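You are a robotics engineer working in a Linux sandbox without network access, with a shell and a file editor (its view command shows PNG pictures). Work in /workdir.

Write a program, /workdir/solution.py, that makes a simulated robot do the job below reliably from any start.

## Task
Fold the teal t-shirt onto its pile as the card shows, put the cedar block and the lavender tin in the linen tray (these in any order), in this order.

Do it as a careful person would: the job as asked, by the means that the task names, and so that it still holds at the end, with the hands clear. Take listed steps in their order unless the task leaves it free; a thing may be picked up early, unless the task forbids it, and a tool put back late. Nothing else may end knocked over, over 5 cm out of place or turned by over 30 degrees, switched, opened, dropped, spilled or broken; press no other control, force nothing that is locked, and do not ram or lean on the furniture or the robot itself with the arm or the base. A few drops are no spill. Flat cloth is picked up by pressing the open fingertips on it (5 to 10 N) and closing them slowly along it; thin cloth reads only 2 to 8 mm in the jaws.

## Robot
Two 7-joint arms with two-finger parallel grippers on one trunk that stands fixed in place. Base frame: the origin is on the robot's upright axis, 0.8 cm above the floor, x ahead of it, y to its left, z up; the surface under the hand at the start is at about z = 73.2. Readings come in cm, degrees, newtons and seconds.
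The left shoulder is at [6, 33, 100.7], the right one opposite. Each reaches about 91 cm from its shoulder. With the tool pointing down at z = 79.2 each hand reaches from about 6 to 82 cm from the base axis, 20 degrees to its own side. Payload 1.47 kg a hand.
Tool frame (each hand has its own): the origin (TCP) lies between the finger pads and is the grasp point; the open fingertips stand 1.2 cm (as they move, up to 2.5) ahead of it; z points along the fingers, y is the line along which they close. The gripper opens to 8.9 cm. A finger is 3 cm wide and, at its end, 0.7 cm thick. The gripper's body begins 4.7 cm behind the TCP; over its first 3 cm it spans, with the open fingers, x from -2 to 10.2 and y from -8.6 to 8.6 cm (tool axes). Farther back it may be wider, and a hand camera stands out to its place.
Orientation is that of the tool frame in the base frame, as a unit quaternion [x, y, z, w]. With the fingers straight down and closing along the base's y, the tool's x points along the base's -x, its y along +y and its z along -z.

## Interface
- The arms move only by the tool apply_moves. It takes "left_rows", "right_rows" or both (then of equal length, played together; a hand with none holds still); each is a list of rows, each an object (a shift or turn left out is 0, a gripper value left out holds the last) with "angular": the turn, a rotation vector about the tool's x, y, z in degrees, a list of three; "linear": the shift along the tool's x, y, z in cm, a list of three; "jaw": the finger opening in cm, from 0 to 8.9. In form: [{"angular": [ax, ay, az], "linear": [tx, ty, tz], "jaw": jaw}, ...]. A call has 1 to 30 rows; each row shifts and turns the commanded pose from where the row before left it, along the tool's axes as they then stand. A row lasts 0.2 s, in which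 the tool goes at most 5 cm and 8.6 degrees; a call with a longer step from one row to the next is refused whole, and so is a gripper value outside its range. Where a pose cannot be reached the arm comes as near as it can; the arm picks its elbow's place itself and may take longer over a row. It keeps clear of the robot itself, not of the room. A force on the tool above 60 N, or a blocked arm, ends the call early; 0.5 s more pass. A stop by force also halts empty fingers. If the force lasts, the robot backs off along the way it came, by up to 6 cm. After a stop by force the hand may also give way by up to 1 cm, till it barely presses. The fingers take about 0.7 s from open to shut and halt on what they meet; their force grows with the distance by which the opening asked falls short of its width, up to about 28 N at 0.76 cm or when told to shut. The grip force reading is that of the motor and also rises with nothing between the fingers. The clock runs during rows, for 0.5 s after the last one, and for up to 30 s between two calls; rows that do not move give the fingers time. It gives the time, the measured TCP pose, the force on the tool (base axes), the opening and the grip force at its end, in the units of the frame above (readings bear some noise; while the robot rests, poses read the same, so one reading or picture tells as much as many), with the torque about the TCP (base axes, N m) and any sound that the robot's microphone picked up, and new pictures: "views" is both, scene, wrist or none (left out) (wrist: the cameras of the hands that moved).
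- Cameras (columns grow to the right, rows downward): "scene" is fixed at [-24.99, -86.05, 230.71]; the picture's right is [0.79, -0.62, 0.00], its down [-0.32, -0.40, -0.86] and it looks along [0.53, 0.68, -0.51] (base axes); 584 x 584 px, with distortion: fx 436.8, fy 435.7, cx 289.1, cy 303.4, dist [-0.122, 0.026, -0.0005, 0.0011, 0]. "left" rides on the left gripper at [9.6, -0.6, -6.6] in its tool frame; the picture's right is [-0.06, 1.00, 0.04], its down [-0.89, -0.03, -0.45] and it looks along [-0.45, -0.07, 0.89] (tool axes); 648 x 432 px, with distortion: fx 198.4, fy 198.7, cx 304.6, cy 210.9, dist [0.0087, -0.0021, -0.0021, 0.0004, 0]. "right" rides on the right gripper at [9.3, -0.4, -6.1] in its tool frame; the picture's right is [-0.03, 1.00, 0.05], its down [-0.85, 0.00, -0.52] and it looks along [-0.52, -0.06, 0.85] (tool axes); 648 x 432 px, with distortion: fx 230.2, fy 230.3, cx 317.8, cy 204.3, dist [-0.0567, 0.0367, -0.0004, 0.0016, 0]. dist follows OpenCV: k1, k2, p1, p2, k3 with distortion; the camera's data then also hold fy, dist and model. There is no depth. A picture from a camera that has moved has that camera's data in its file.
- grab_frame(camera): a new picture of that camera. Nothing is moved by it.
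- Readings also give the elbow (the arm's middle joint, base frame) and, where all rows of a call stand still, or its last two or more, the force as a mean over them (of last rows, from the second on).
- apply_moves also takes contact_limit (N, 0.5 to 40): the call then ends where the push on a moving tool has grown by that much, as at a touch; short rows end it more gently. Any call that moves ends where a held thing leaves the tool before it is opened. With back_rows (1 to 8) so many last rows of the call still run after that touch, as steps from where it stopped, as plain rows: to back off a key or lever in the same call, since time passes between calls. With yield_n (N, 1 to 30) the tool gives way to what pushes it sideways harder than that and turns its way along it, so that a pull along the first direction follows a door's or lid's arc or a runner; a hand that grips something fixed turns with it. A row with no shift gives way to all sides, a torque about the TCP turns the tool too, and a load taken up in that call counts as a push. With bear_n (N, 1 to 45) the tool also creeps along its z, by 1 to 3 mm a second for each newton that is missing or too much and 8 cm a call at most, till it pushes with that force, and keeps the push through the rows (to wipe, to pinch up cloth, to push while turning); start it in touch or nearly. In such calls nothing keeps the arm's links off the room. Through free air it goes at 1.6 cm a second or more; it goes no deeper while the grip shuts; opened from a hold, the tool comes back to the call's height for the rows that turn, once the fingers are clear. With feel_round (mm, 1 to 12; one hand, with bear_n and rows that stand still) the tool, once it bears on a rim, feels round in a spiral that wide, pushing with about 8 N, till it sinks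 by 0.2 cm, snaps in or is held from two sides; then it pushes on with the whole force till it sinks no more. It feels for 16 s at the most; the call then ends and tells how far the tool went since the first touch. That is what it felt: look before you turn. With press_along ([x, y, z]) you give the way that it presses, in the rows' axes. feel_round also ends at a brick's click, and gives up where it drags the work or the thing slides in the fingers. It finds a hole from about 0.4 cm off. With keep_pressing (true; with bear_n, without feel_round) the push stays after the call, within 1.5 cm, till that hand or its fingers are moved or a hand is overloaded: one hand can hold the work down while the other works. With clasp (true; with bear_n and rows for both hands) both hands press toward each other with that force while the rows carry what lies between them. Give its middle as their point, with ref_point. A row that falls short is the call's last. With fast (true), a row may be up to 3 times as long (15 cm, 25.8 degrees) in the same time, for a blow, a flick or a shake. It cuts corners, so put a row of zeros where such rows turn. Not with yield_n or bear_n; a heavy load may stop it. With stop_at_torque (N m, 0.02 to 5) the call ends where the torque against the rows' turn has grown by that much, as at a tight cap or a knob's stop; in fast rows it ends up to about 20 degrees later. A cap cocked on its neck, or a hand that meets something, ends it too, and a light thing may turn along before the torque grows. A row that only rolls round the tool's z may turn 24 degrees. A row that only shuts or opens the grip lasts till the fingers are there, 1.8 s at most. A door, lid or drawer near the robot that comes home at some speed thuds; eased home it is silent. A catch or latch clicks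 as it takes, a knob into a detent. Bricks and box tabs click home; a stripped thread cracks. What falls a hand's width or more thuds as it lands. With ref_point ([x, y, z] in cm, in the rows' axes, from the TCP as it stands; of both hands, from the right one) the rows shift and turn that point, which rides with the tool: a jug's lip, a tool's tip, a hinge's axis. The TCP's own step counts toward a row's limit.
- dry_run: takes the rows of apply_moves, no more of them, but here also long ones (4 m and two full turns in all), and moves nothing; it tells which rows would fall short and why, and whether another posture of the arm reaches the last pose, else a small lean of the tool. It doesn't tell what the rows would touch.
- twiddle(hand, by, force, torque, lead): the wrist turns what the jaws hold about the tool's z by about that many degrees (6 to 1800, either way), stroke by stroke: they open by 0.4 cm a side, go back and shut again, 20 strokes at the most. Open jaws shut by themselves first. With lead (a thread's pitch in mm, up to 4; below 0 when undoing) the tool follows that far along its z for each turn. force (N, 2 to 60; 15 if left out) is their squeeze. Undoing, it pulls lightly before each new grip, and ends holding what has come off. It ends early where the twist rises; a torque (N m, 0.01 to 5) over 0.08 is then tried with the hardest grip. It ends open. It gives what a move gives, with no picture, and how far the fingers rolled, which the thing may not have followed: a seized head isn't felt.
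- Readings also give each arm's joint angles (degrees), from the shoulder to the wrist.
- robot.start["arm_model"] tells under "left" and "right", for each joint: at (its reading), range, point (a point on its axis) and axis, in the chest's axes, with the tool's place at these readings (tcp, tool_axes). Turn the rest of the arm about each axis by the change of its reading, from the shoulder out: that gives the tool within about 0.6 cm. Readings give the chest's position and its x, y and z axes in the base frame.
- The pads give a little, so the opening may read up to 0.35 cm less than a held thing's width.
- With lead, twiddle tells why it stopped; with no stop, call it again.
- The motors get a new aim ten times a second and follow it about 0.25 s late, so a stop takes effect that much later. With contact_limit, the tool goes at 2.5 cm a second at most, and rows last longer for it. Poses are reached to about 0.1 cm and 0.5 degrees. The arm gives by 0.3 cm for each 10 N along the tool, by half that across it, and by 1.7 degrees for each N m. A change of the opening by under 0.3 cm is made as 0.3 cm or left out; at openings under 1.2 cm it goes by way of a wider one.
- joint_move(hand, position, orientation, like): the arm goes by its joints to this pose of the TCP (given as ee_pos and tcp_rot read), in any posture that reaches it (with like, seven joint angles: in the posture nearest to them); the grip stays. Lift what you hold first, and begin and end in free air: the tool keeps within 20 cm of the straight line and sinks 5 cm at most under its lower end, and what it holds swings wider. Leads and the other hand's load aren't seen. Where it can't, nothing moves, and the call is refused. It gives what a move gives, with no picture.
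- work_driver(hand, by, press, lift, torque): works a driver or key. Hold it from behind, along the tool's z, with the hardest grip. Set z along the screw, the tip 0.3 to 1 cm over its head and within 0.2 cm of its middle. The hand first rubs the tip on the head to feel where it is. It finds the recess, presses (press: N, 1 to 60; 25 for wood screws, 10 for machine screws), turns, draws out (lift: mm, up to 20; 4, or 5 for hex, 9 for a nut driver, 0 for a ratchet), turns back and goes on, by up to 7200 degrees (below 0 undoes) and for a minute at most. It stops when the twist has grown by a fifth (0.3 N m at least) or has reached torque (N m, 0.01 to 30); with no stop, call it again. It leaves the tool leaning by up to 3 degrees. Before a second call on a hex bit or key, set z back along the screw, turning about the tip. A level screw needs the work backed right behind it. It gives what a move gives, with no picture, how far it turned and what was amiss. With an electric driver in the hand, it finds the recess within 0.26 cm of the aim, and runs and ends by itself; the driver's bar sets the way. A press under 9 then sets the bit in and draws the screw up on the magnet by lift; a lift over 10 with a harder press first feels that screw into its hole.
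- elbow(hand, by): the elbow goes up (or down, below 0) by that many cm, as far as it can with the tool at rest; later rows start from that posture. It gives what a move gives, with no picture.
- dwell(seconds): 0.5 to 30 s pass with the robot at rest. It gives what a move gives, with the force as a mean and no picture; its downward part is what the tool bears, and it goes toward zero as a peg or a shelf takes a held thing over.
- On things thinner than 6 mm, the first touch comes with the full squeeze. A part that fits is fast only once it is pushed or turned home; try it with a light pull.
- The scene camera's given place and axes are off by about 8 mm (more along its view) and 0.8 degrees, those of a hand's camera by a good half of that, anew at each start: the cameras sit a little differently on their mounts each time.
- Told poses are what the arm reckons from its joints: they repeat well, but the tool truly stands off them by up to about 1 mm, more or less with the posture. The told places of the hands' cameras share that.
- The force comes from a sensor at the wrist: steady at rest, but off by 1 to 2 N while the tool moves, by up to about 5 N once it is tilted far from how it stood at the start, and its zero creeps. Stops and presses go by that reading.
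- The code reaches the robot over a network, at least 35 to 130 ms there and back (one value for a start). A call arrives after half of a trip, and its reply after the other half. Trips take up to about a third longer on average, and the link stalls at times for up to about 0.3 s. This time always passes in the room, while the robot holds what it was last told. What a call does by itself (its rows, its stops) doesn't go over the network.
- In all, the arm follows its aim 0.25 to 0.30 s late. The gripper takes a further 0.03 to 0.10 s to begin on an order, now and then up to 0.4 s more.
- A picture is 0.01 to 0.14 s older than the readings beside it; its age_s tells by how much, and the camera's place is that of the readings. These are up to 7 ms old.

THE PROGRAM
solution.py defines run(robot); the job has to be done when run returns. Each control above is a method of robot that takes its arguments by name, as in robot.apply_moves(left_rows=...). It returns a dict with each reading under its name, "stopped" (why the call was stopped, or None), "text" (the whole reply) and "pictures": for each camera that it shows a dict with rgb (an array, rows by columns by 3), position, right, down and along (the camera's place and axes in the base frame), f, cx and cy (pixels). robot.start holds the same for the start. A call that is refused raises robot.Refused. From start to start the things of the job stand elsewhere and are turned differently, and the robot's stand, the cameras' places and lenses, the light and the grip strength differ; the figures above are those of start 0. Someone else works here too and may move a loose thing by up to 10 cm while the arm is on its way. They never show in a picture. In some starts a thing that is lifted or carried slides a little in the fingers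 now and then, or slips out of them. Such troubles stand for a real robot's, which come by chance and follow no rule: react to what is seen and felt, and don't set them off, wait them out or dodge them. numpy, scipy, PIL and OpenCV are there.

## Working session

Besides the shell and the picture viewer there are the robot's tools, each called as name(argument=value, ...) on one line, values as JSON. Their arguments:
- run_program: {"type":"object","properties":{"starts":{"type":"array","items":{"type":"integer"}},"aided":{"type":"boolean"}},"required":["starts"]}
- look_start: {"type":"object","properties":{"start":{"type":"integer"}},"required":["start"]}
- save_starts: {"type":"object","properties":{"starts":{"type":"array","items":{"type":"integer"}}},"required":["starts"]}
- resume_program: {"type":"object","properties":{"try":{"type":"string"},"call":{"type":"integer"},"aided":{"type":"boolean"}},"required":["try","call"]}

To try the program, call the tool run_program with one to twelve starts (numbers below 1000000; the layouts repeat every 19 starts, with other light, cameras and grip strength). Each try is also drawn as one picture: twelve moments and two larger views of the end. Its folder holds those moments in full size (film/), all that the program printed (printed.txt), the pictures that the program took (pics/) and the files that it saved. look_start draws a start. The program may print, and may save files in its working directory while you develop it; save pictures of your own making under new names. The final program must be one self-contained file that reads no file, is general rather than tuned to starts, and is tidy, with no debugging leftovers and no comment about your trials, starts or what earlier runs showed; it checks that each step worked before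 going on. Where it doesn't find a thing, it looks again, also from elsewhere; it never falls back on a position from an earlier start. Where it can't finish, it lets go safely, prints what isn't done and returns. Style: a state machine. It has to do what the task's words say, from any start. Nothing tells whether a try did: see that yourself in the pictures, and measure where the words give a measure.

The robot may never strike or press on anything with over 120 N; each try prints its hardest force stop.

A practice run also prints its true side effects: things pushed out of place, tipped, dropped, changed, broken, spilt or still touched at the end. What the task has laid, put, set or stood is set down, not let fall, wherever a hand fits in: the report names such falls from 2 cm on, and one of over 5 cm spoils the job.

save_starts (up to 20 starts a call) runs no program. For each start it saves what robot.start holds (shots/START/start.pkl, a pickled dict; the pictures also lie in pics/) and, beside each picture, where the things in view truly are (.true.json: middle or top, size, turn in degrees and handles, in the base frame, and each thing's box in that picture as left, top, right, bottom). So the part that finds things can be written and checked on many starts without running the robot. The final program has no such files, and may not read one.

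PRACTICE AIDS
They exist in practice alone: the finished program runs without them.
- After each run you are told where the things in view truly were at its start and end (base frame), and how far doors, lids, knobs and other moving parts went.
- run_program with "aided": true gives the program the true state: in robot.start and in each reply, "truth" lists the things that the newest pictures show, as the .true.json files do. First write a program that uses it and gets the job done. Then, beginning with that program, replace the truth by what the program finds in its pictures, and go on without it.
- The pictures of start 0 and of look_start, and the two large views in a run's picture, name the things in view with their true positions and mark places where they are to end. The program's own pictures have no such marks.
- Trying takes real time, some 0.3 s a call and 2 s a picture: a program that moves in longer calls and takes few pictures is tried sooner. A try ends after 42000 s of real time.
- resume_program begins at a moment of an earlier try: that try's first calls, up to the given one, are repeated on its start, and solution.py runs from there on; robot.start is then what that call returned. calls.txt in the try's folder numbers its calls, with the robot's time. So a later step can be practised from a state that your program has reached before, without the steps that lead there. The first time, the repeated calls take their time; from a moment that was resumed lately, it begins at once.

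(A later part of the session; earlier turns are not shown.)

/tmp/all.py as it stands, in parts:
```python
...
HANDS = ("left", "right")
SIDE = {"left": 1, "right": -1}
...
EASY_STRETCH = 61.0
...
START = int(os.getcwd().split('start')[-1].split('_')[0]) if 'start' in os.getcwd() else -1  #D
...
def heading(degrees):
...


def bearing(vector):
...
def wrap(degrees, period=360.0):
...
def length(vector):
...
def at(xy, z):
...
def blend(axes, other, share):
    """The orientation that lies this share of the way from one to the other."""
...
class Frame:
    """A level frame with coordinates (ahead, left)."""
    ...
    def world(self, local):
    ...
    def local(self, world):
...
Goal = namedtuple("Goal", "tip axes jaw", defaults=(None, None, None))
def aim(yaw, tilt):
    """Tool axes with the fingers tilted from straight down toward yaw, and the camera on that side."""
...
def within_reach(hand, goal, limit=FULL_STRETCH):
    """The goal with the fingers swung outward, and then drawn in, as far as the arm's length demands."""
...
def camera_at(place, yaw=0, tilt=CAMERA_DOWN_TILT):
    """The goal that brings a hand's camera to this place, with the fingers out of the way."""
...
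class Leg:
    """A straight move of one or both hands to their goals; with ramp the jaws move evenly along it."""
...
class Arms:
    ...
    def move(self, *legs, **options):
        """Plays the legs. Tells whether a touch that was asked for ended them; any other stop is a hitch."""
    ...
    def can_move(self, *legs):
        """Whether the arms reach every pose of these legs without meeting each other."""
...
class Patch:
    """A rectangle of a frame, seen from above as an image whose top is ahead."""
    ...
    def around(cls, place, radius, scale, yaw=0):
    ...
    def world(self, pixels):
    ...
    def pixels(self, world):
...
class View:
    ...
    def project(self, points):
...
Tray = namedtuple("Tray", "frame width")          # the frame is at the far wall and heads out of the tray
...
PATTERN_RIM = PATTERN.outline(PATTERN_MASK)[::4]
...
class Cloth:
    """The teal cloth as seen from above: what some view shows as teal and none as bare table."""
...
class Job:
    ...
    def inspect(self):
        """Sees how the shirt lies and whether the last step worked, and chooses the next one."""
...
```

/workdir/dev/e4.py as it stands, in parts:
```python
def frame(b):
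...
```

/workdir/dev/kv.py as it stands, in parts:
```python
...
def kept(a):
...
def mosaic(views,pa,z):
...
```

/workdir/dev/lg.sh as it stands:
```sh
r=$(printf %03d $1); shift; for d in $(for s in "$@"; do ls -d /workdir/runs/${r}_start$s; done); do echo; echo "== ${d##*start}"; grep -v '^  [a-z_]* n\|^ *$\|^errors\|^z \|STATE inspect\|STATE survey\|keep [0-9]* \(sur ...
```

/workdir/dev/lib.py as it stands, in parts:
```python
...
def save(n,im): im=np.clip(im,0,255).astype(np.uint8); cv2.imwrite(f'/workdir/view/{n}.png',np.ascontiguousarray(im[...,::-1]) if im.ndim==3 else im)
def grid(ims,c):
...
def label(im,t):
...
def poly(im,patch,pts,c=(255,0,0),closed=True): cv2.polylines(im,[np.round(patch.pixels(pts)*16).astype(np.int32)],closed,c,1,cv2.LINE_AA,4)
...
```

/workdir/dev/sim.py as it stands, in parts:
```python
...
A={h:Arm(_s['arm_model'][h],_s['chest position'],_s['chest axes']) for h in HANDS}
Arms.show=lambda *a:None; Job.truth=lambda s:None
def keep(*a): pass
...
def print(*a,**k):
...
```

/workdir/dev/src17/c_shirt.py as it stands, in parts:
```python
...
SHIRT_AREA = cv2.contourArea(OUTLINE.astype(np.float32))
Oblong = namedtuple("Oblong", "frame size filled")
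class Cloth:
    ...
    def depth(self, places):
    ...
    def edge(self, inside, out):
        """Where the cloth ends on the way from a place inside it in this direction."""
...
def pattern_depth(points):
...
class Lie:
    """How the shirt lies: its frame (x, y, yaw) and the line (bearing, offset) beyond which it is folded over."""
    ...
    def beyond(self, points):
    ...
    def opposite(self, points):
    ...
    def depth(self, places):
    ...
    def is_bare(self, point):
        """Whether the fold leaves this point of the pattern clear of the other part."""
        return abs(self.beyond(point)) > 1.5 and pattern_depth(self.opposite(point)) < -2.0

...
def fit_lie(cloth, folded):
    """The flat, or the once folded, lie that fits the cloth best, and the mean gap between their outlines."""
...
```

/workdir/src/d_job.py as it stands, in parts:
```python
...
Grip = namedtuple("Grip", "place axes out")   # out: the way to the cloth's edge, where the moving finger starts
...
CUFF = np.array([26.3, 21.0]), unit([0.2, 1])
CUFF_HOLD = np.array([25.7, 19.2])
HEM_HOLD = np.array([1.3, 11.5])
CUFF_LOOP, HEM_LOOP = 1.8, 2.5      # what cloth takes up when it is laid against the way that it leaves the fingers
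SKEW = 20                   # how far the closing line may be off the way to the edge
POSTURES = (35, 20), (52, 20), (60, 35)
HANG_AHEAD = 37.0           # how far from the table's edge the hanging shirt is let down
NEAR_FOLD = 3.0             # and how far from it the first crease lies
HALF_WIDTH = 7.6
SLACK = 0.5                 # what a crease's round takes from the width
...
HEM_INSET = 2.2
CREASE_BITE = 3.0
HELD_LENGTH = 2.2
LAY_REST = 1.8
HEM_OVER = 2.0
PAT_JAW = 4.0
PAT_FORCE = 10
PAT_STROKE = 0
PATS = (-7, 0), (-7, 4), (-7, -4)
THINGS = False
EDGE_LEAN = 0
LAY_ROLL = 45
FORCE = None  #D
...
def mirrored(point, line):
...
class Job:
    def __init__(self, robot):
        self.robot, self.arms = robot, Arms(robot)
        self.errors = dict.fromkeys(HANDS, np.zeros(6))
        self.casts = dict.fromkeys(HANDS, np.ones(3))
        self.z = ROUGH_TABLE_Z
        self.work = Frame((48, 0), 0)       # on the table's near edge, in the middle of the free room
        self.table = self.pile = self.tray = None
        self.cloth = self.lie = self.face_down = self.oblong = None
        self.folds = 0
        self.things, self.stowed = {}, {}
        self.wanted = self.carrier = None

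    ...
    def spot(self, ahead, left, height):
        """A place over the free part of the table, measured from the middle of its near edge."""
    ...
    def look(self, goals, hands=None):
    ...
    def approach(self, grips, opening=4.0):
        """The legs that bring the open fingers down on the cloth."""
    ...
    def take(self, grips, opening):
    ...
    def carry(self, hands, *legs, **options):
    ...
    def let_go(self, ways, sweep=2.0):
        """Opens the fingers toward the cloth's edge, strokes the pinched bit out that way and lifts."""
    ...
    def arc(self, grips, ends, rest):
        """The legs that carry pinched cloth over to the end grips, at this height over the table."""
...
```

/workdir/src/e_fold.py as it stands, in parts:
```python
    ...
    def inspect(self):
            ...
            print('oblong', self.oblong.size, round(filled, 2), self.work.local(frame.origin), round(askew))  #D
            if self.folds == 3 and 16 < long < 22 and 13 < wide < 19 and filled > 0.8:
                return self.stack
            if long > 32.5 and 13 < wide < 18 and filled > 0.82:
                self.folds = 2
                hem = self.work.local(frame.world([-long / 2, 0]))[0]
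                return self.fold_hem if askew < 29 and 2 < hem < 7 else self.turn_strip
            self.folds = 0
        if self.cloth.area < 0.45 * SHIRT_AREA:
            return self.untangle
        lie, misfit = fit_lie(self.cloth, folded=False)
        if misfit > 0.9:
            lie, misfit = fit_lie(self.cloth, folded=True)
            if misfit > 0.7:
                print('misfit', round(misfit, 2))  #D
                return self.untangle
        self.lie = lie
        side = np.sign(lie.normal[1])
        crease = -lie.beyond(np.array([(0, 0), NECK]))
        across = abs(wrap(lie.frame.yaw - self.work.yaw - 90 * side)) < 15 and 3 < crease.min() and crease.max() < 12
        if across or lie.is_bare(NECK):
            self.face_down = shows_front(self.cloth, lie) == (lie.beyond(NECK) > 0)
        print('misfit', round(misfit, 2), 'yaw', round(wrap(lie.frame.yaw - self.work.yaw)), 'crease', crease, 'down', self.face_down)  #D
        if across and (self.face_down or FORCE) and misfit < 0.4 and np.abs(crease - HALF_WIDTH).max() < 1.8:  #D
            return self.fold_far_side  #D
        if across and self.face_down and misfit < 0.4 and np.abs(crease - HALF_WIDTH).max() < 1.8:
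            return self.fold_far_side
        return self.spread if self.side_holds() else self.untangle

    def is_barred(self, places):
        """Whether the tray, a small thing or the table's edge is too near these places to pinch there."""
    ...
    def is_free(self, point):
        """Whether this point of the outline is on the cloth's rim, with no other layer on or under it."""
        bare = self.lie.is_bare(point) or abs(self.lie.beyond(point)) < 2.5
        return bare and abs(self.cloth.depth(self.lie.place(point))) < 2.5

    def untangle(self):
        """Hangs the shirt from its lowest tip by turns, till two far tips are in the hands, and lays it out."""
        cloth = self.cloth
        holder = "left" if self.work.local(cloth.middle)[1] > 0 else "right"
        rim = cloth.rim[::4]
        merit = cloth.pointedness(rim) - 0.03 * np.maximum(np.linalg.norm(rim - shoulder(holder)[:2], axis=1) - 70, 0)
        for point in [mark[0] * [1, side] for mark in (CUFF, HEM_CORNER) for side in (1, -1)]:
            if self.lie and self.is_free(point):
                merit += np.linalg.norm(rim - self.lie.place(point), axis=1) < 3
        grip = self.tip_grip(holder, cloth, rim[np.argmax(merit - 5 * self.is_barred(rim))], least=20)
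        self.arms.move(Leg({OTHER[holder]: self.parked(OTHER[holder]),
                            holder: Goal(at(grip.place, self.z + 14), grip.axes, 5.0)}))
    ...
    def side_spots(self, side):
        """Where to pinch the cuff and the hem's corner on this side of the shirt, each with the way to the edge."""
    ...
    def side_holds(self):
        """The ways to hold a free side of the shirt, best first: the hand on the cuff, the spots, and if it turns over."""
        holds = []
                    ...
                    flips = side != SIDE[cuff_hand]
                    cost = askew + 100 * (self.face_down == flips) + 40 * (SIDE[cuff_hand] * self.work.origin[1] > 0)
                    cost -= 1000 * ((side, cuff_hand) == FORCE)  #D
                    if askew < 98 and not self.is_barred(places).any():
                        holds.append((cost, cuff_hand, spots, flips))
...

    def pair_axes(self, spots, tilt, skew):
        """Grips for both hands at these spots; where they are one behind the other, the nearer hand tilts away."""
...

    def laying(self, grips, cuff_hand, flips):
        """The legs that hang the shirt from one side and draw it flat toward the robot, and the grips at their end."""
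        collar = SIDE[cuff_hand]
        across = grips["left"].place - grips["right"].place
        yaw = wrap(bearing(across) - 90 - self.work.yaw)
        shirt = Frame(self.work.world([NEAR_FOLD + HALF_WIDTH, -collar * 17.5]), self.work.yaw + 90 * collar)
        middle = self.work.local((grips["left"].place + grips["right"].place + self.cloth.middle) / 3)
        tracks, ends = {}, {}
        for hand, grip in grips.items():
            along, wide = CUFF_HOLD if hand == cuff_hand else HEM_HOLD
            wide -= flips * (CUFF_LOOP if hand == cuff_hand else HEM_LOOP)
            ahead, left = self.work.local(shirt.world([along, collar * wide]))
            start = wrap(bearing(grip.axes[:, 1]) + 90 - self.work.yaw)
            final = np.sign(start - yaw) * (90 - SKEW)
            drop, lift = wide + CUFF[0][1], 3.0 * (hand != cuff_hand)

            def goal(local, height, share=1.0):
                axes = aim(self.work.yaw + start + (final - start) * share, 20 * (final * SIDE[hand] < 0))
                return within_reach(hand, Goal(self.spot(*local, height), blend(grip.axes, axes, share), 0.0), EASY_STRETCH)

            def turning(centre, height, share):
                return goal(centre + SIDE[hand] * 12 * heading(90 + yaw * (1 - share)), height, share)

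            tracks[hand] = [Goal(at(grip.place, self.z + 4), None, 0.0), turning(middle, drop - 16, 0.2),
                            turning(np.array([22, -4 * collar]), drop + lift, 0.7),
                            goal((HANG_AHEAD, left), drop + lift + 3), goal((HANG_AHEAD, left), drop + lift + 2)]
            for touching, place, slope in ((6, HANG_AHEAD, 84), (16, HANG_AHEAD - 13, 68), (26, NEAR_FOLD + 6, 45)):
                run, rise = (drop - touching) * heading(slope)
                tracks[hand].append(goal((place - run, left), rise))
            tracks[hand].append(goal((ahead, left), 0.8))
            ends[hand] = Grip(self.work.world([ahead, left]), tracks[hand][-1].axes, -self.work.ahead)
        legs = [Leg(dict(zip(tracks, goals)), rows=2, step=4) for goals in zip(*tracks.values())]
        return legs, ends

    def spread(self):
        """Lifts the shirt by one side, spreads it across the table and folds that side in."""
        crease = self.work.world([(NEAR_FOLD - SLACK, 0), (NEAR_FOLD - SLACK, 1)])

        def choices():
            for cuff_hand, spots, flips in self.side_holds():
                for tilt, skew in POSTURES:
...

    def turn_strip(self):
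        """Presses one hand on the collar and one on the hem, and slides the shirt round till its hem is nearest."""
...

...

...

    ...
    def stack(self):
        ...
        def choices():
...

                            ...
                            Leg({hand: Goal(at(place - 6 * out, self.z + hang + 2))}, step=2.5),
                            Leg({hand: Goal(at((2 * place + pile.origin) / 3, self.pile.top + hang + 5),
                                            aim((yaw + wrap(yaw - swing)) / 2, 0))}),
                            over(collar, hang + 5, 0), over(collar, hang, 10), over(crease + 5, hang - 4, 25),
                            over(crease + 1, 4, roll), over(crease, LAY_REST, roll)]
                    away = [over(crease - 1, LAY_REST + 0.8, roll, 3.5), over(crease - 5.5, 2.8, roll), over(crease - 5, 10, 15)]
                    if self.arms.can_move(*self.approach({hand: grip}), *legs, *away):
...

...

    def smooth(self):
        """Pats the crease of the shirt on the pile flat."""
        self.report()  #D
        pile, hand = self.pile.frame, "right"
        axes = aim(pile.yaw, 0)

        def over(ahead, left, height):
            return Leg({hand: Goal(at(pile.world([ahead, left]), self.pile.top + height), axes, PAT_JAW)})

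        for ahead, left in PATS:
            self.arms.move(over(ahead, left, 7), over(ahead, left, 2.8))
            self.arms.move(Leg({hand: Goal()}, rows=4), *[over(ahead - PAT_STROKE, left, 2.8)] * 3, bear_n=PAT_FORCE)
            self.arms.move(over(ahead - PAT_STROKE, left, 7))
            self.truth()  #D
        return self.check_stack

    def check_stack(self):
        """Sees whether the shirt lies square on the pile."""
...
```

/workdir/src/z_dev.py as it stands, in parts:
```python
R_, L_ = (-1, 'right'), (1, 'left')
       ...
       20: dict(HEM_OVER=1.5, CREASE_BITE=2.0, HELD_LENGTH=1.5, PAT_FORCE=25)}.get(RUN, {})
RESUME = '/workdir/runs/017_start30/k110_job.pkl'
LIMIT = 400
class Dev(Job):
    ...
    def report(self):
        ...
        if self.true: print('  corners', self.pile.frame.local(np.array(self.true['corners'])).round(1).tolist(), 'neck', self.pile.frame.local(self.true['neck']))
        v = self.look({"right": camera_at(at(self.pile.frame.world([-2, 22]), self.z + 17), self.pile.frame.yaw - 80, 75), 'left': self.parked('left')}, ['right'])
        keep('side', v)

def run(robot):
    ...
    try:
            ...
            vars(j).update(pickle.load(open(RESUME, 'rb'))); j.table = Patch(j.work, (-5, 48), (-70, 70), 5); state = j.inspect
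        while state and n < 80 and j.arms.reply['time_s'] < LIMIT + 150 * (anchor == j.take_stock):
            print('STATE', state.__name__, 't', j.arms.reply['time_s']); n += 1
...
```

resume_program(try="017_start30", call=50, aided=true)

```text
start 30: the program ran to its end; ended at 184 s after 46 calls; force stops 0; side effects: none; picture: runs/018_start30/film.png
truly, at the start (base frame, cm): teal baby t-shirt middle [69.1, -11.4, 74.5], its own corners (two of the hem, then the upper outer ends) [[52.7, 4.2, 74.4], [49.4, -22.5, 74.7], [75.3, -33.3, 74.5], [80.4, 8.2, 74.5]], the middle of its top edge [85.1, -13.4, 74.4], 100% lying open; cedar block middle [61.3, 29.3, 75.2], turned -73.0 degrees; linen tray top [64.4, -53.7, 74.6], turned -98.0 degrees; lavender tin middle [59.9, 15.2, 75.3], turned 0.0 degrees
truly, at the end (base frame, cm): teal baby t-shirt middle [57.6, -53.3, 79.9], its own corners (two of the hem, then the upper outer ends) [[64.1, -62.4, 79.1], [65.1, -51.1, 79.6], [61.3, -56.9, 80.5], [58.5, -47.8, 79.7]], the middle of its top edge [66.1, -54.4, 78.8], 28% lying open; cedar block middle [61.3, 29.3, 75.2], turned -73.0 degrees; linen tray top [64.4, -53.7, 74.6], turned -98.0 degrees; lavender tin middle [59.9, 15.2, 75.3], turned 0.0 degrees; folded baby t-shirt middle [60.4, -53.0, 75.6], turned -100.0 degrees; folded baby t-shirt middle [59.8, -53.6, 77.6], turned -97.0 degrees; linen tray middle [64.4, -53.7, 75.3], turned -98.0 degrees; folding card middle [88.2, -53.2, 85.9], turned -95.0 degrees; brown carton back top flap middle [61.7, -32.2, 40.9], turned to 0.0 degrees (shut 90.0, open 0.0); brown carton back wall middle [54.2, -26.6, 40.9], turned to 178.0 degrees (shut 90.0, open 0.0); brown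 carton back bottom flap middle [46.7, -20.9, 40.9], turned to 0.0 degrees (shut 90.0, open 0.0)
truly, parts that move: brown carton left bottom flap turns from 90 (shut) to 0 (open) degrees: 0 at the start, 0 to 0 on the way, 0 at the end; brown carton front bottom flap turns from 90 (shut) to 0 (open) degrees: 0 at the start, 0 to 0 on the way, 0 at the end; brown carton back bottom flap turns from 90 (shut) to 0 (open) degrees: 0 at the start, 0 to 0 on the way, 0 at the end; brown carton back wall turns from 90 (shut) to 0 (open) degrees: 178 at the start, 178 to 178 on the way, 178 at the end; brown carton back top flap turns from 90 (shut) to 0 (open) degrees: 0 at the start, 0 to 0 on the way, 0 at the end
```

resume_program(try="017_start30", call=50, aided=true)

```text
start 30: the program ran to its end; ended at 174 s after 38 calls; force stops 0; side effects: none; picture: runs/019_start30/film.png
truly, at the start (base frame, cm): teal baby t-shirt middle [69.1, -11.4, 74.5], its own corners (two of the hem, then the upper outer ends) [[52.7, 4.2, 74.4], [49.4, -22.5, 74.7], [75.3, -33.3, 74.5], [80.4, 8.2, 74.5]], the middle of its top edge [85.1, -13.4, 74.4], 100% lying open; cedar block middle [61.3, 29.3, 75.2], turned -73.0 degrees; linen tray top [64.4, -53.7, 74.6], turned -98.0 degrees; lavender tin middle [59.9, 15.2, 75.3], turned 0.0 degrees
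truly, at the end (base frame, cm): teal baby t-shirt middle [58.2, -53.3, 80.2], its own corners (two of the hem, then the upper outer ends) [[63.9, -58.6, 78.8], [65.3, -51.9, 79.4], [60.3, -57.5, 81.1], [59.5, -47.1, 80.1]], the middle of its top edge [67.0, -56.7, 78.8], 26% lying open; cedar block middle [61.3, 29.3, 75.2], turned -73.0 degrees; linen tray top [64.4, -53.7, 74.6], turned -98.0 degrees; lavender tin middle [59.9, 15.2, 75.3], turned 0.0 degrees; folded baby t-shirt middle [60.4, -53.0, 75.6], turned -100.0 degrees; folded baby t-shirt middle [59.7, -53.6, 77.6], turned -97.0 degrees; linen tray middle [64.4, -53.7, 75.3], turned -98.0 degrees; folding card middle [88.2, -53.2, 85.9], turned -95.0 degrees; brown carton back top flap middle [61.7, -32.2, 40.9], turned to 0.0 degrees (shut 90.0, open 0.0); brown carton back wall middle [54.2, -26.6, 40.9], turned to 178.0 degrees (shut 90.0, open 0.0); brown carton back bottom flap middle [46.7, -20.9, 40.9], turned to 0.0 degrees (shut 90.0, open 0.0)
truly, parts that move: brown carton left bottom flap turns from 90 (shut) to 0 (open) degrees: 0 at the start, 0 to 0 on the way, 0 at the end; brown carton back bottom flap turns from 90 (shut) to 0 (open) degrees: 0 at the start, 0 to 0 on the way, 0 at the end; brown carton back wall turns from 90 (shut) to 0 (open) degrees: 178 at the start, 178 to 178 on the way, 178 at the end; brown carton back top flap turns from 90 (shut) to 0 (open) degrees: 0 at the start, 0 to 0 on the way, 0 at the end
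```

resume_program(try="017_start30", call=50, aided=true)

```text
start 30: the program ran to its end; ended at 185 s after 46 calls; force stops 0; side effects: none; picture: runs/020_start30/film.png
truly, at the start (base frame, cm): teal baby t-shirt middle [69.1, -11.4, 74.5], its own corners (two of the hem, then the upper outer ends) [[52.7, 4.2, 74.4], [49.4, -22.5, 74.7], [75.3, -33.3, 74.5], [80.4, 8.2, 74.5]], the middle of its top edge [85.1, -13.4, 74.4], 100% lying open; cedar block middle [61.3, 29.3, 75.2], turned -73.0 degrees; linen tray top [64.4, -53.7, 74.6], turned -98.0 degrees; lavender tin middle [59.9, 15.2, 75.3], turned 0.0 degrees
truly, at the end (base frame, cm): teal baby t-shirt middle [62.2, -54.1, 80.7], its own corners (two of the hem, then the upper outer ends) [[62.3, -59.5, 79.1], [62.4, -52.7, 78.8], [70.2, -52.6, 78.8], [66.8, -55.0, 78.7]], the middle of its top edge [67.3, -53.0, 81.0], 23% lying open; cedar block middle [61.3, 29.3, 75.2], turned -73.0 degrees; linen tray top [64.5, -53.7, 74.6], turned -98.0 degrees; lavender tin middle [59.9, 15.2, 75.3], turned 0.0 degrees; folded baby t-shirt middle [63.8, -53.6, 75.6], turned -100.0 degrees; folded baby t-shirt middle [63.3, -54.1, 77.6], turned -97.0 degrees; linen tray middle [64.5, -53.7, 75.3], turned -98.0 degrees; folding card middle [88.2, -53.2, 85.9], turned -95.0 degrees; brown carton back top flap middle [61.7, -32.2, 40.9], turned to 0.0 degrees (shut 90.0, open 0.0); brown carton back wall middle [54.2, -26.6, 40.9], turned to 178.0 degrees (shut 90.0, open 0.0); brown carton back bottom flap middle [46.7, -20.9, 40.9], turned to 0.0 degrees (shut 90.0, open 0.0)
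truly, parts that move: brown carton left bottom flap turns from 90 (shut) to 0 (open) degrees: 0 at the start, 0 to 0 on the way, 0 at the end; brown carton back bottom flap turns from 90 (shut) to 0 (open) degrees: 0 at the start, 0 to 0 on the way, 0 at the end; brown carton back wall turns from 90 (shut) to 0 (open) degrees: 178 at the start, 178 to 178 on the way, 178 at the end; brown carton back top flap turns from 90 (shut) to 0 (open) degrees: 0 at the start, 0 to 0 on the way, 0 at the end
```

```bash
cd /workdir; ls -ld --time-style=full-iso runs/01[89]* runs/02*
```

```text
drwxr-xr-x 4 agent agent 4096 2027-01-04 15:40:51.828444282 +0000 runs/018_start30
drwxr-xr-x 4 agent agent 4096 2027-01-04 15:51:03.756473536 +0000 runs/019_start30
drwxr-xr-x 4 agent agent 4096 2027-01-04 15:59:31.768497823 +0000 runs/020_start30
```

```bash
cd /workdir/dev; for r in 18 19 20; do sh lg.sh $r 30; done; echo; grep " smooth n" ../runs/020_start30/printed.txt | cut -c1-22,80-190; grep -c . ../runs/019_start30/calls.txt; grep " n[0-9]" ../runs/019_start30/printed.txt | cut -c1-28 | tr '\n' ' '
cat > pv.py <<'E'
"""pv.py cols run_start ... : last table look, finals and side views"""
from kv import *
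ims=[]
for a in sys.argv[2:]:
    ks=kept(a+'/cloth+final+side'); last=[i for i,(n,k) in enumerate(ks) if 'final' in n]
    if not last: continue
    sel=ks[last[0]-1:last[-1]+2]
    if os.environ.get('S'): sel=[sel[i] for i in eval(os.environ['S'])]
    for n,k in sel:
        if 'side' in n:
            v=k[0]; c=v.project(at(mid,zz+.5)[None])[0].astype(int); x=np.clip(c[0]-140,0,648-280); y=np.clip(c[1]-140,0,432-280)
            im=cv2.resize(v.rgb[y:y+280,x:x+280],(256,256),interpolation=cv2.INTER_AREA)
        else:
            views,work,z,_=k; mid=Cloth(views,Patch(work,(-5,48),(-65,60),3),z).middle; zz=z
            im=mosaic(views,Patch.around(mid,12.8,10,work.yaw),z+.3)
        ims.append(label(im,a.split('_')[0]+'_'+n))
save('a',grid(ims,int(sys.argv[1])))
E
python pv.py 5 18_30 19_30 20_30
```

```text
== 30
VAR {'HEM_OVER': 2.5} #1  TRUE top 2.5 oblong [34.3 14.9] 0.9 [19.4 4.4] 20 >fold_hem #2  TRUE top 3.1 oblong [17.7 14.9] 0.96 [18.1 4.3] 18 >stack stack 45 -98 >smooth #5 on pile [-10. -8.1] [8.2 7.8] [18.2 15.9] 0.87 yaw 0  TRUE top 9.2  corners [[-8.3, -6.5], [5.5, -8.4], [6.6, 7.4], [-9.5, 6.1]] neck [ 6.9 -0.1] #6  TRUE top 8.3  TRUE top 8.3  TRUE top 7.8 >check_stack #8 on pile [-10.3 -8. ] [7.7 7.9] [18. 15.9] 0.87 yaw -2  TRUE top 7.8  corners [[-9.8, -6.0], [5.5, -8.4], [6.5, 7.3], [-9.7, 6.0]] neck [ 6.4 -0.2] #9 
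== 30
VAR {'HEM_OVER': 0, 'CREASE_BITE': 5.0, 'HELD_LENGTH': 4.0, 'PAT_STROKE': 1.5, 'PAT_FORCE': 4, 'PATS': ((-5, 0),)} #1  TRUE top 2.5 oblong [34.3 14.9] 0.9 [19.4 4.4] 20 >fold_hem #2  TRUE top 3.1 oblong [17.1 14.6] 0.94 [17. 5.] 20 >stack stack 45 -98 >smooth #5 on pile [-8.9 -7.5] [9.7 7.7] [18.9 14.8] 0.84 yaw -6  TRUE top 9.1  corners [[-7.6, -6.5], [9.4, -6.2], [9.2, 4.2], [-6.9, 7.0]] neck [ 9. -2.6] #6  TRUE top 8.9 >check_stack #8 on pile [-9.7 -7.4] [8.8 7.5] [18.1 14.6] 0.9 yaw -6  TRUE top 8.9  corners [[-8.5, -6.9], [8.3, -6.2], [8.0, 4.8], [-7.7, 7.2]] neck [ 7.7 -2.4] #9 
== 30
VAR {'HEM_OVER': 1.5, 'CREASE_BITE': 2.0, 'HELD_LENGTH': 1.5, 'PAT_FORCE': 25} #1  TRUE top 2.5 oblong [34.3 14.9] 0.9 [19.4 4.4] 20 >fold_hem #2  TRUE top 3.1 oblong [17.8 14.6] 0.94 [17.8 4.7] 21 >stack stack 45 -98 >smooth #5 on pile [-8.1 -8.4] [10.9 8. ] [19.7 15.7] 0.73 yaw -14  TRUE top 9.9  corners [[-7.7, -2.7], [7.6, -8.2], [10.1, 5.2], [1.0, 7.1]] neck [8.2 1.4] #6  TRUE top 10.0  TRUE top 10.1  TRUE top 10.1 >check_stack #8 on pile [-6.6 -9. ] [10.2 8. ] [16.9 15.9] 0.79 yaw -16  TRUE top 10.1  corners [[-6.8, -3.4], [6.4, -8.6], [9.5, 5.1], [-4.2, 5.3]] neck [7.4 1.4] #9 
  smooth n14 dt3.5 t16  32   5] | r [ 52.9 -52.3  81.5] F1 3.95 q[-74  28  56 117 -30  50   6] 
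  smooth n7 dt2.6 t165 32   5] | r [ 52.7 -52.4  77.5] F1 3.87 q[-70  32  51 118 -35  46  10] 
  smooth n2 dt1.1 t166 32   5] | r [ 52.9 -52.3  86.1] F2 3.87 q[-78  23  61 114 -24  56   3] 
  smooth n2 dt1.9 t168 32   5] | r [ 53.3 -48.4  81.5] F1 3.87 q[-71  26  56 119 -29  49  10] 
  smooth n7 dt2.0 t170 32   5] | r [ 53.4 -48.4  77.3] F1 3.87 q[-66  30  51 120 -34  44  13] 
  smooth n2 dt1.0 t171 32   5] | r [ 53.3 -48.4  86.1] F0 3.87 q[-75  20  61 117 -22  54   6] 
  smooth n3 dt1.5 t172 32   5] | r [ 52.3 -56.3  81.5] F0 3.87 q[-75  29  53 114 -29  51   1] 
  smooth n7 dt2.0 t174 32   5] | r [ 52.3 -56.2  77.2] F1 3.87 q[-71  33  48 115 -34  46   4] 
  smooth n2 dt1.8 t176 32   5] | r [ 52.2 -56.4  86. ] F1 3.87 q[-76  23  55 112 -23  56  -2] 
88
  look n2 dt1.1 t106 r3 | l    pinch n16 dt4.2 t110 r9 |    pinch n8 dt2.2 t112 r28 |    carry n19 dt5.2 t118 r105    let_go n7 dt3.0 t120 r126    lift_hands n2 dt1.2 t122 r   look n14 dt3.6 t125 r130 |   look n9 dt2.9 t128 r133 |    stack n12 dt3.5 t132 r137    pinch n11 dt2.9 t135 r143    pinch n8 dt2.2 t137 r172 |   carry n49 dt6.7 t144 r321    carry n49 dt11.3 t148 r463   stack n10 dt3.0 t151 r493    look n13 dt3.2 t154 r496 |   look n13 dt3.9 t158 r500 |   smooth n14 dt3.5 t162 r530   smooth n7 dt2.0 t164 r561    smooth n2 dt1.0 t165 r573    lift_hands n2 dt1.2 t166 r   unwind n0 dt168.3 t168 r57   look n4 dt1.5 t170 r577 |    look n13 dt3.8 t174 r581 | 
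```

View /workdir/view/a.png

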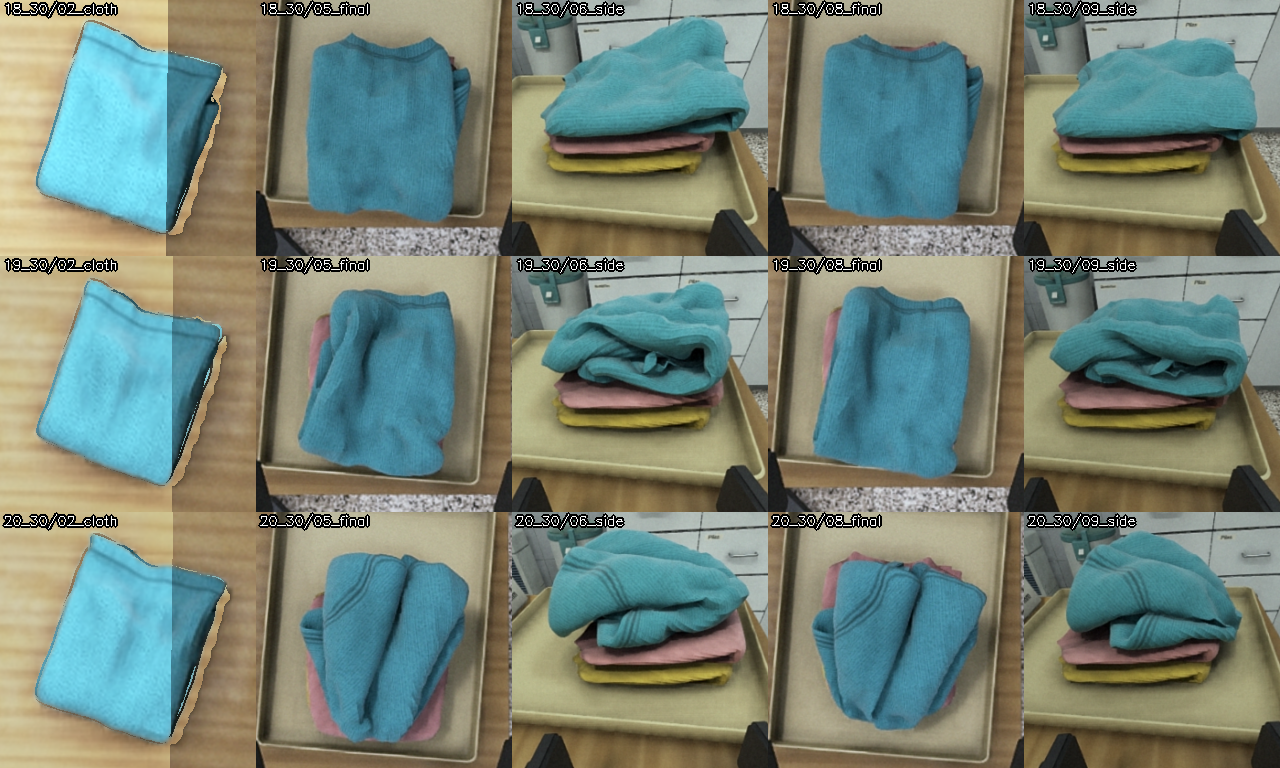

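```bash
cd /workdir/dev; cat sv.py; ls ../runs/017_start68/pics | grep png | tr '\n' ' '; grep "pinch n8\|carry n49" ../runs/018_start30/printed.txt ../runs/019_start30/printed.txt ../runs/020_start30/printed.txt | sed 's/| l.*| r/r/' | cut -c9-130
```

```text
"""sv.py cols scale run_start/hand@slice ...: central crops of wrist pictures"""
from lib import *
ims=[]
for a in sys.argv[3:]:
    d,sel=a.split('/'); r,s=d.split('_'); D=glob.glob(f'/workdir/runs/{int(r):03d}_start{s}')+glob.glob(f'/workdir/runs/{int(r):03d}_start{s}_*')
    fs=sorted(glob.glob(D[0]+'/pics/*t.png'))
    for n in sel.split(','):
        for f in (eval('fs['+n+']') if ':' in n else [f for f in fs if os.path.basename(f).lstrip('0').startswith(n[:-1]+'_'+n[-1])]):
            im=cv2.imread(f)[20:380,120:520,::-1]; sc=float(sys.argv[2]); ims.append(label(cv2.resize(im,None,fx=sc,fy=sc,interpolation=cv2.INTER_AREA),s+' '+os.path.basename(f)[:5]))
save('a',grid(ims,int(sys.argv[1])))
000_left.png 000_right.png 000_scene.png 004_left.png 004_right.png 005_left.png 005_right.png 007_left.png 007_right.png 008_left.png 008_right.png 019_right.png 021_right.png 025_left.png 027_left.png 029_left.png 030_right.png 044_left.png 045_right.png 055_left.png 056_right.png 065_left.png 066_right.png 077_left.png 078_right.png 082_right.png 088_right.png 089_right.png 091_right.png 092_right.png 093_right.png 097_right.png 101_right.png 102_left.png 108_right.png 110_left.png 113_right.png 125_right.png 128_left.png 131_left.png 144_right.png 156_right.png 018_start30/printed.txt:  pinch n8 dt2.2 t112 r298 r [52.5 -3.2 74.6] F6 0.29 q[  6  30  23 118   0  24 125] 
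018_start30/printed.txt:  pinch n8 dt2.6 t136 r418 r [61.9 -2.7 75. ] F7 0.39 q[ 17  46  13  83 -12  51 -33] 
019_start30/printed.txt:  pinch n8 dt2.2 t112 r28 r [52.4 -3.2 74.6] F6 0.29 q[  6  29  24 118   0  24 125] 
019_start30/printed.txt:  pinch n8 dt2.2 t137 r172 r [62.8 -2.5 75. ] F9 0.81 q[ 18  47  12  81 -11  51 -31] 
019_start30/printed.txt:  carry n49 dt6.7 t144 r321 r [ 66.4 -43.   97.8] F1 0.65 q[  0  29 -14  72   6  79  57] 
019_start30/printed.txt:  carry n49 dt11.3 t148 r463 r [ 54.7 -52.8  80.8] F1 0.6 q[-16  12  -4 133 135  13 -55] 
020_start30/printed.txt:  pinch n8 dt2.2 t112 r38 r [52.4 -3.2 74.6] F6 0.29 q[  6  29  24 118   0  24 125] 
020_start30/printed.txt:  pinch n8 dt2.2 t137 r202 r [60.8 -1.7 74.9] F5 0.21 q[ 19  45  14  85 -12  51 -29] 
```

```bash
cd /workdir/dev; grep -h "carry n[45]" ../runs/018_start30/printed.txt ../runs/020_start30/printed.txt | sed 's/| l.*| r/r/' | cut -c1-130; for s in 49 182; do ls ../runs/017_start$s/pics | grep "0[89].*right.png" | tr '\n' ' '; done; python sv.py 5 .6 17_68/88r,89r,91r,92r,93r
```

```text
  carry n52 dt6.7 t143 r479 r [ 65.7 -41.1  99.7] F1 0.36 q[  1  25 -12  75   4  78  55] 
  carry n52 dt11.8 t148 r530 r [ 52.9 -52.6  80.8] F1 0.36 q[ -9   9 -12 137 135  15 -55] 
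  carry n53 dt6.7 t144 r268 r [ 65.  -39.8 100.2] F0 0.16 q[  1  23 -11  76   4  79  54] 
  carry n53 dt12.1 t149 r351 r [ 52.  -52.5  80.5] F1 0.16 q[ -6   9 -15 138 134  16 -54] 
008_right.png 082_right.png 088_right.png 089_right.png 091_right.png 092_right.png 093_right.png 098_right.png 109_right.png 008_right.png 083_right.png 092_right.png 108_right.png 
```

View /workdir/view/a.png

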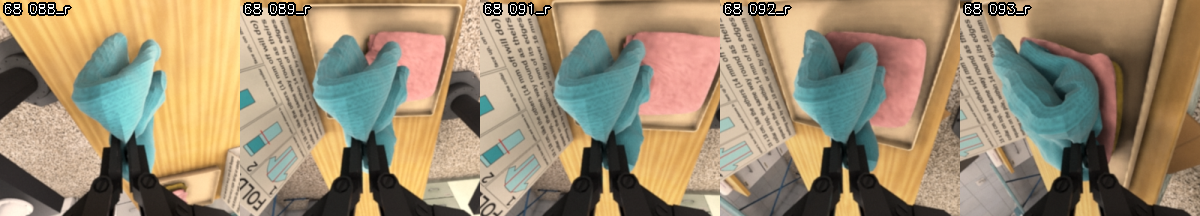

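```bash
cd /workdir; python3 - <<'E'
p='src/e_fold.py'; t=open(p).read()
def rep(a,b):
    global t
    assert t.count(a)==1,a
    t=t.replace(a,b)
# inspect
rep('''        if self.cloth.area < 0.45 * SHIRT_AREA:
            return self.untangle
        lie, misfit = fit_lie(self.cloth, folded=False)
        if misfit > 0.9:
            lie, misfit = fit_lie(self.cloth, folded=True)
            if misfit > 0.7:
                print('misfit', round(misfit, 2))  #D
                return self.untangle
''','''        if self.cloth.area < 0.45 * SHIRT_AREA or self.spreads > 5:
            return self.untangle
        lie, misfit = fit_lie(self.cloth, folded=False)
        if misfit > 0.9:
            lie, misfit = fit_lie(self.cloth, folded=True)
            if misfit > 0.8:
                print('misfit', round(misfit, 2))  #D
                self.lie = self.laid if 0 < self.spreads < 4 else None
                return self.spread if self.lie else self.untangle
''')
rep("        return self.spread if self.side_holds() else self.untangle\n","        return self.spread\n")
rep('''        bare = self.lie.is_bare(point) or abs(self.lie.beyond(point)) < 2.5
        return bare and abs(self.cloth.depth(self.lie.place(point))) < 2.5
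''','''        bare = self.lie.is_bare(point) or abs(self.lie.beyond(point)) < 4
        return bare and -6 < self.cloth.depth(self.lie.place(point)) < 2.5
''')
rep('''        cloth = self.cloth
        holder = ''','''        cloth, self.spreads = self.cloth, 0
        holder = ''')
rep('''                    cost = askew + 100 * (self.face_down == flips) + 40 * (SIDE[cuff_hand] * self.work.origin[1] > 0)
''','''                    slack = abs(length(CUFF_HOLD - HEM_HOLD) - length(places[0] - places[1]))
                    cost = askew + 100 * (self.face_down == flips) + 40 * (SIDE[cuff_hand] * self.work.origin[1] > 0) + 15 * slack
                    if askew < 98: print('  hold', side, cuff_hand, 'slack', round(slack, 1), 'barred', self.is_barred(places).any())  #D
''')
rep("if askew < 98 and not self.is_barred(places).any():","if askew < 98 and slack < 9 and not self.is_barred(places).any():")
i=t.index('    def laying(self'); k=t.index('    def turn_strip')
t=t[:i]+'''    def laying(self, grips, cuff_hand, flips):
        """The legs that hang the shirt from one side, draw it flat toward the robot and fold that side in."""
        collar = SIDE[cuff_hand]
        across = grips["left"].place - grips["right"].place
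        yaw = wrap(bearing(across) - 90 - self.work.yaw)
        short = max(length(CUFF_HOLD - HEM_HOLD) - length(across) - 1.5, 0)
        middle = self.work.local((grips["left"].place + grips["right"].place + self.cloth.middle) / 3)
        tracks, flat, folded = {}, {}, {}
        for hand, grip in grips.items():
            (along, wide), loop, travel = (CUFF_HOLD, CUFF_LOOP, CUFF_TRAVEL) if hand == cuff_hand else (HEM_HOLD + [short, 0], HEM_LOOP, HEM_TRAVEL)
            wide -= flips * loop
            ahead, left = self.work.local(self.laid.frame.world([along, collar * wide]))
            start = wrap(bearing(grip.axes[:, 1]) + 90 - self.work.yaw)
            final = np.sign(start - yaw) * (90 - SKEW)
            drop, lift = wide + CUFF[0][1], 3.0 * (hand != cuff_hand)

            def goal(local, height, share=1.0):
                axes = aim(self.work.yaw + start + (final - start) * share, 20 * (final * SIDE[hand] < 0))
                return within_reach(hand, Goal(self.spot(*local, height), blend(grip.axes, axes, share), 0.0), EASY_STRETCH)

            def turning(centre, height, share):
                return goal(centre + SIDE[hand] * (12 - short / 2) * heading(90 + yaw * (1 - share)), height, share)

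            tracks[hand] = [Goal(at(grip.place, self.z + 4), None, 0.0), turning(middle, drop - 16, 0.2),
                            turning(np.array([22, -4 * collar]), drop + lift, 0.7),
                            goal((HANG_AHEAD, left), drop + lift + 3), goal((HANG_AHEAD, left), drop + lift + 2)]
            for touching, place, slope in ((6, HANG_AHEAD, 84), (16, HANG_AHEAD - 13, 68), (26, NEAR_FOLD + 6, 45)):
                run, rise = (drop - touching) * heading(slope)
                tracks[hand].append(goal((place - run, left), rise))
            tracks[hand].append(goal((ahead, left), 0.8))
            flat[hand] = Grip(self.work.world([ahead, left]), tracks[hand][-1].axes, None)
            folded[hand] = flat[hand]._replace(place=self.work.world([ahead + travel - flips * FLIP_TRAVEL, left]))
        legs = [Leg(dict(zip(tracks, goals)), rows=2, step=4) for goals in zip(*tracks.values())]
        return legs + [Leg({})] + self.arc(flat, folded, 1.0)

    def spread(self):
        """Lifts the shirt by one side, spreads it across the table and folds that side in."""
        def choices():
            for cuff_hand, spots, flips in self.side_holds():
                collar = SIDE[cuff_hand]
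                hem = self.work.world([NEAR_FOLD + HALF_WIDTH, -collar * 17.5])
                self.laid = Lie((*hem, self.work.yaw + 90 * collar, 90 * collar, HALF_WIDTH))
                for tilt, skew in POSTURES:
                    grips = self.pair_axes(spots, tilt, skew)
                    legs = self.laying(grips, cuff_hand, flips)
                    if self.arms.can_move(*self.approach(grips), *legs):
                        print('spread', cuff_hand, 'flips', flips, 'askew', round(wrap(bearing(grips['left'].place - grips['right'].place) - 90 - self.work.yaw)), tilt, skew)  #D
                        yield grips, legs

        grips, legs = next(choices(), (None, None))
        if not grips:
            return self.untangle
        self.spreads += 1
        self.take(grips, 3.5)
        self.carry(HANDS, *legs[:5])
        self.carry(HANDS, *legs[5:])
        self.let_go(dict.fromkeys(HANDS, self.work.ahead))
        return self.inspect

    def fold_far_side(self):
        """Folds the far side with its sleeve in, as far from the near crease as the pile is wide."""
        shirt = self.lie.frame
        side = int(np.sign(shirt.left @ self.work.ahead))
        out = side * shirt.left
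        middle = shirt.world([(4, 0), (28, 0)])
        near = np.array([self.cloth.edge(place, -out) for place in middle])
        places = dict(zip(HANDS[::-side], (place for place, _ in self.side_spots(side))))
        crease = 0.7 * (near + HALF_WIDTH * out) + 0.3 * middle + (HALF_WIDTH + SLACK) * out
        grips = self.pair_axes({hand: (place, out) for hand, place in places.items()}, 0, SKEW)
        ends = self.pair_axes({hand: (mirrored(place, crease) + FAR_SHORT * out, -out) for hand, place in places.items()}, 0, SKEW)
        self.take(grips, 3.5)
        self.folds, self.oblong = 2, Oblong(shirt, None, None)
        self.carry(HANDS, *self.arc(grips, ends, FAR_REST))
        self.let_go(dict.fromkeys(HANDS, -out), FAR_SWEEP)
        return self.inspect

'''+t[k:]
rep('''                            Leg({hand: Goal(at((2 * place + pile.origin) / 3, self.pile.top + hang + 5),
                                            aim((yaw + wrap(yaw - swing)) / 2, 0))}),
                            over(collar, hang + 5, 0), over(collar, hang, 10), over(crease + 5, hang - 4, 25),
                            over(crease + 1, 4, roll), over(crease, LAY_REST, roll)]
''','''                            Leg({hand: Goal(at((2 * place + pile.origin) / 3, self.pile.top + hang + 4),
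                                            aim((yaw + wrap(yaw - swing)) / 2, 0))}),
                            over(collar + LAY_DRAG, hang + 4, 0), over(collar + LAY_DRAG, hang, 10),
                            over(crease + 5 + LAY_DRAG, hang - 4, 25),
                            over(crease + 1 + LAY_DRAG / 2, 4, roll), over(crease, LAY_REST, roll)]
''')
i=t.index('    def smooth(self'); k=t.index('    def check_stack')
t=t[:i]+'''    def smooth(self):
        """Pats the crease of the shirt on the pile flat."""
        self.report()  #D
        pile, hand = self.pile.frame, "right"

        def over(ahead, left, height, step=4.8):
            return Leg({hand: Goal(at(pile.world([ahead, left]), self.pile.top + height), aim(pile.yaw, 0), PAT_JAW)}, step=step)

        for ahead, left in PATS:
            self.arms.move(over(ahead, left, 6), over(ahead, left, 2.5))
            self.arms.move(over(ahead, left, 0.2, 0.4), contact_limit=PAT_FORCE)
            self.arms.move(over(ahead, left, 6))
        return self.check_stack

'''+t[k:]
open(p,'w').write(t)
p='src/d_job.py'; t=open(p).read()
rep("PAT_JAW = 4.0\nPAT_FORCE = 10\nPAT_STROKE = 0\nPATS = (-7, 0), (-7, 4), (-7, -4)\n","PAT_JAW = 6.4\nPAT_FORCE = 5\nPATS = (-6, 1.8), (-6, -1.8)\nLAY_DRAG = 0\nFAR_SHORT, FAR_REST, FAR_SWEEP = 2.0, 1.5, 2.0\nCUFF_TRAVEL, HEM_TRAVEL, FLIP_TRAVEL = 23.6, 7.2, 3.6\n")
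rep("        self.folds = 0\n","        self.laid = None\n        self.folds = self.spreads = 0\n")
rep("HELD_LENGTH = 2.2","HELD_LENGTH = 3.2"); rep("HEM_OVER = 2.0","HEM_OVER = 2.3"); rep("CREASE_BITE = 3.0","CREASE_BITE = 3.3")
open(p,'w').write(t)
p='src/c_shirt.py'; t=open(p).read()
rep("pattern_depth(self.opposite(point)) < -2.0","pattern_depth(self.opposite(point)) < -1.5")
open(p,'w').write(t)
p='src/z_dev.py'; t=open(p).read()
i=t.index('VAR = '); k=t.index('RESUME =')
t=t[:i]+'''F1, F2, F3 = dict(), dict(FAR_SHORT=.7, FAR_SWEEP=.6), dict(FAR_SHORT=1, FAR_REST=2.3)
VAR = {11: dict(FORCE=R_, **F1), 30: dict(FORCE=R_, **F2, CREASE_BITE=4, HELD_LENGTH=3.9), 49: dict(FORCE=R_, **F3, LAY_DRAG=4),
       68: dict(FORCE=R_, **F1, CREASE_BITE=4, HELD_LENGTH=3.9, LAY_DRAG=4), 87: dict(FORCE=L_, **F1), 106: dict(FORCE=L_, **F2, EDGE_LEAN=20),
       125: dict(FORCE=L_, **F3, EDGE_LEAN=20, CREASE_BITE=4, HELD_LENGTH=3.9), 144: dict(FORCE=L_, **F2, LAY_DRAG=4, PATS=((-6, 1.8), (-6, -1.8), (-2, 1.8), (-2, -1.8), (2, 1.8), (2, -1.8))),
       163: dict(**F1, LAY_DRAG=2), 182: dict(**F2, LAY_DRAG=2), 201: dict(**F3, LAY_DRAG=2), 220: dict(FORCE=L_, **F1, LAY_DRAG=4, LAY_ROLL=58)}.get(START, {})
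'''+t[k:]
rep("LIMIT = 400","LIMIT = 215")
rep("        v = self.look({\"right\": camera_at(at(self.pile.frame.world([-2, 22])","        keep('pair', ([self.look({'right': camera_at(at(self.pile.frame.world([0, l]), self.z + 28), self.pile.frame.yaw)})[0] for l in (-5, 5)], self.pile, self.true))\n        v = self.look({\"right\": camera_at(at(self.pile.frame.world([-2, 22])")
rep("LIMIT + 150 * (anchor == j.take_stock)","LIMIT + 150 * (anchor == j.take_stock or state in (j.smooth, j.check_stack))")
open(p,'w').write(t)
E
sh dev/build.sh; cd dev; sed -i "s/Job.truth=lambda s:None/Job.truth=Job.report=lambda s:None/; s/\"set down\"/\"set down\",\"  hold\"/" sim.py; sed -i "s/lib.EDGE=.*//" s1.py; E=1 sh s.sh spread+ flatL+ fold_far_side+ stack LAY_DRAG=4 stack EDGE_LEAN=20 stack K=-1 stack; sh s.sh diag+ spread-
```

```text
spread+ (49.1, -8.5, -3.5) spread left flips True askew -18 35 20 ins clear 9 body 31 wind [30 72 48 98]
flatL+ (49.1, -8.5, -3.5) spread left flips False askew -71 35 20 ins clear 10 body 22 wind [ 48 56 94 113]
fold_far_side+ (49.1, -8.5, -3.5) ins clear 5 body 33 wind [24 72 41 65]
stack (49.1, -8.5, -3.5)  dry: right row 9 short 0.1 48 q[ 0 9 -22 135 118 18 -172]stack 45 -94 smo clear 18 body 29 wind [ 38 38 123 80]
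stack (49.1, -8.5, -3.5)  dry: right row 9 short 0.1 47 q[ -4 12 -16 131 117 16 -172]stack 45 -94 smo clear 18 body 29 wind [ 38 38 124 80]
stack (49.1, -8.5, -3.5)  dry: right row 9 short 0.1 47 q[ -5 12 -16 131 117 16 -172]stack 45 -94 smo clear 18 body 28 wind [ 39 38 124 79]
stack (49.1, -8.5, -3.5) stack 45 -94 smo clear 18 body 26 wind [ 44 38 124 68]
diag+ (45, -10, -6) spread left flips False askew 66 35 20 ins clear 6 body 29 wind [33 71 50 89]
diag+ (50, -10, 6) spread left flips False askew 66 35 20 ins clear 3 body 31 wind [40 64 58 68]
diag+ (45, 0, 7) spread left flips False askew 66 35 20 ins clear 5 body 29 wind [122 155 60 87]
diag+ (50, 0, -7) spread left flips False askew 66 35 20 ins clear 7 body 30 wind [ 44 71 33 103]
diag+ (45, 12, -5) spread left flips False askew 66 35 20 ins clear 7 body 27 wind [ 43 30 123 126]
diag+ (50, 12, 5) spread left flips False askew 66 35 20 ins clear 6 body 24 wind [ 44 55 53 105]
spread- (45, -10, -6) spread right flips True askew 19 35 20 ins clear 6 body 28 wind [23 57 66 97]
spread- (50, -10, 6) spread right flips True askew 19 35 20 ins clear 9 body 32 wind [ 37 58 66 108]
spread- (45, 0, 7) spread right flips True askew 19 35 20 ins clear 9 body 25 wind [25 48 51 90]
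spread- (50, 0, -7) spread right flips True askew 19 35 20 ins clear 9 body 30 wind [16 43 28 96]
spread- (45, 12, -5) spread right flips True askew 19 35 20 ins clear 8 body 28 wind [ 30 55 46 113]
spread- (50, 12, 5) spread right flips True askew 19 35 20 ins clear 9 body 32 wind [ 26 78 59 101]
```

```bash
cd /workdir/dev; cat > dv.py <<'E'
"""dv.py cols scale run_start/sel: decisions of inspect on kept looks"""
from kv import *
import lib
class Rb: start={}
ims=[]
for a in sys.argv[3:]:
  for n,k in kept(a):
    if len(k)!=4: continue
    views,work,z,_=k; j=Job(Rb); j.work,j.z=work,z; j.table=Patch(work,(-5,48),(-55,60),5); j.tray=Tray(Frame((500,500),0),1)
    j.look_at_cloth=lambda:Cloth(views,j.table,z+.3); log=[]; lib.print=lambda *a:log.append(' '.join(map(str,a)))
    c=int(os.environ.get('C',0))
    if c: j.spreads=1; j.laid=Lie((*work.world([NEAR_FOLD+HALF_WIDTH,-c*17.5]),work.yaw+90*c,90*c,HALF_WIDTH))
    s=j.inspect(); pa=Patch(work,(-4,47),(-32,32),float(sys.argv[2])); im=mosaic(views,pa,z+.3); t=s.__name__[:6]
    if j.lie:
        poly(im,pa,j.lie.place(PATTERN_RIM),(255,255,0)); h=j.side_holds()
        if not h: t='NOHOLD'
        for hand,(p,o) in (h[0][1].items() if h else []): poly(im,pa,[p,p+3*o],(255,0,0) if hand=='left' else (0,0,255)); cv2.circle(im,tuple(pa.pixels(p).astype(int)),3,(255,0,0),-1)
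    ims.append(label(im,n[:-6]+' '+t+' '+' '.join(l.split()[1] if l.startswith('misfit') else 's'+l.split()[4] for l in log)))
save('a',grid(ims,int(sys.argv[1])))
E
C=1 python dv.py 6 4 17_3/9,10,13,14 17_4/9,12 17_87/11,14 17_106/11,12 16_0/6 16_2/8 16_7/7 16_11/8,12 16_49/8 16_68/8,12
```

```text
(no output)
```

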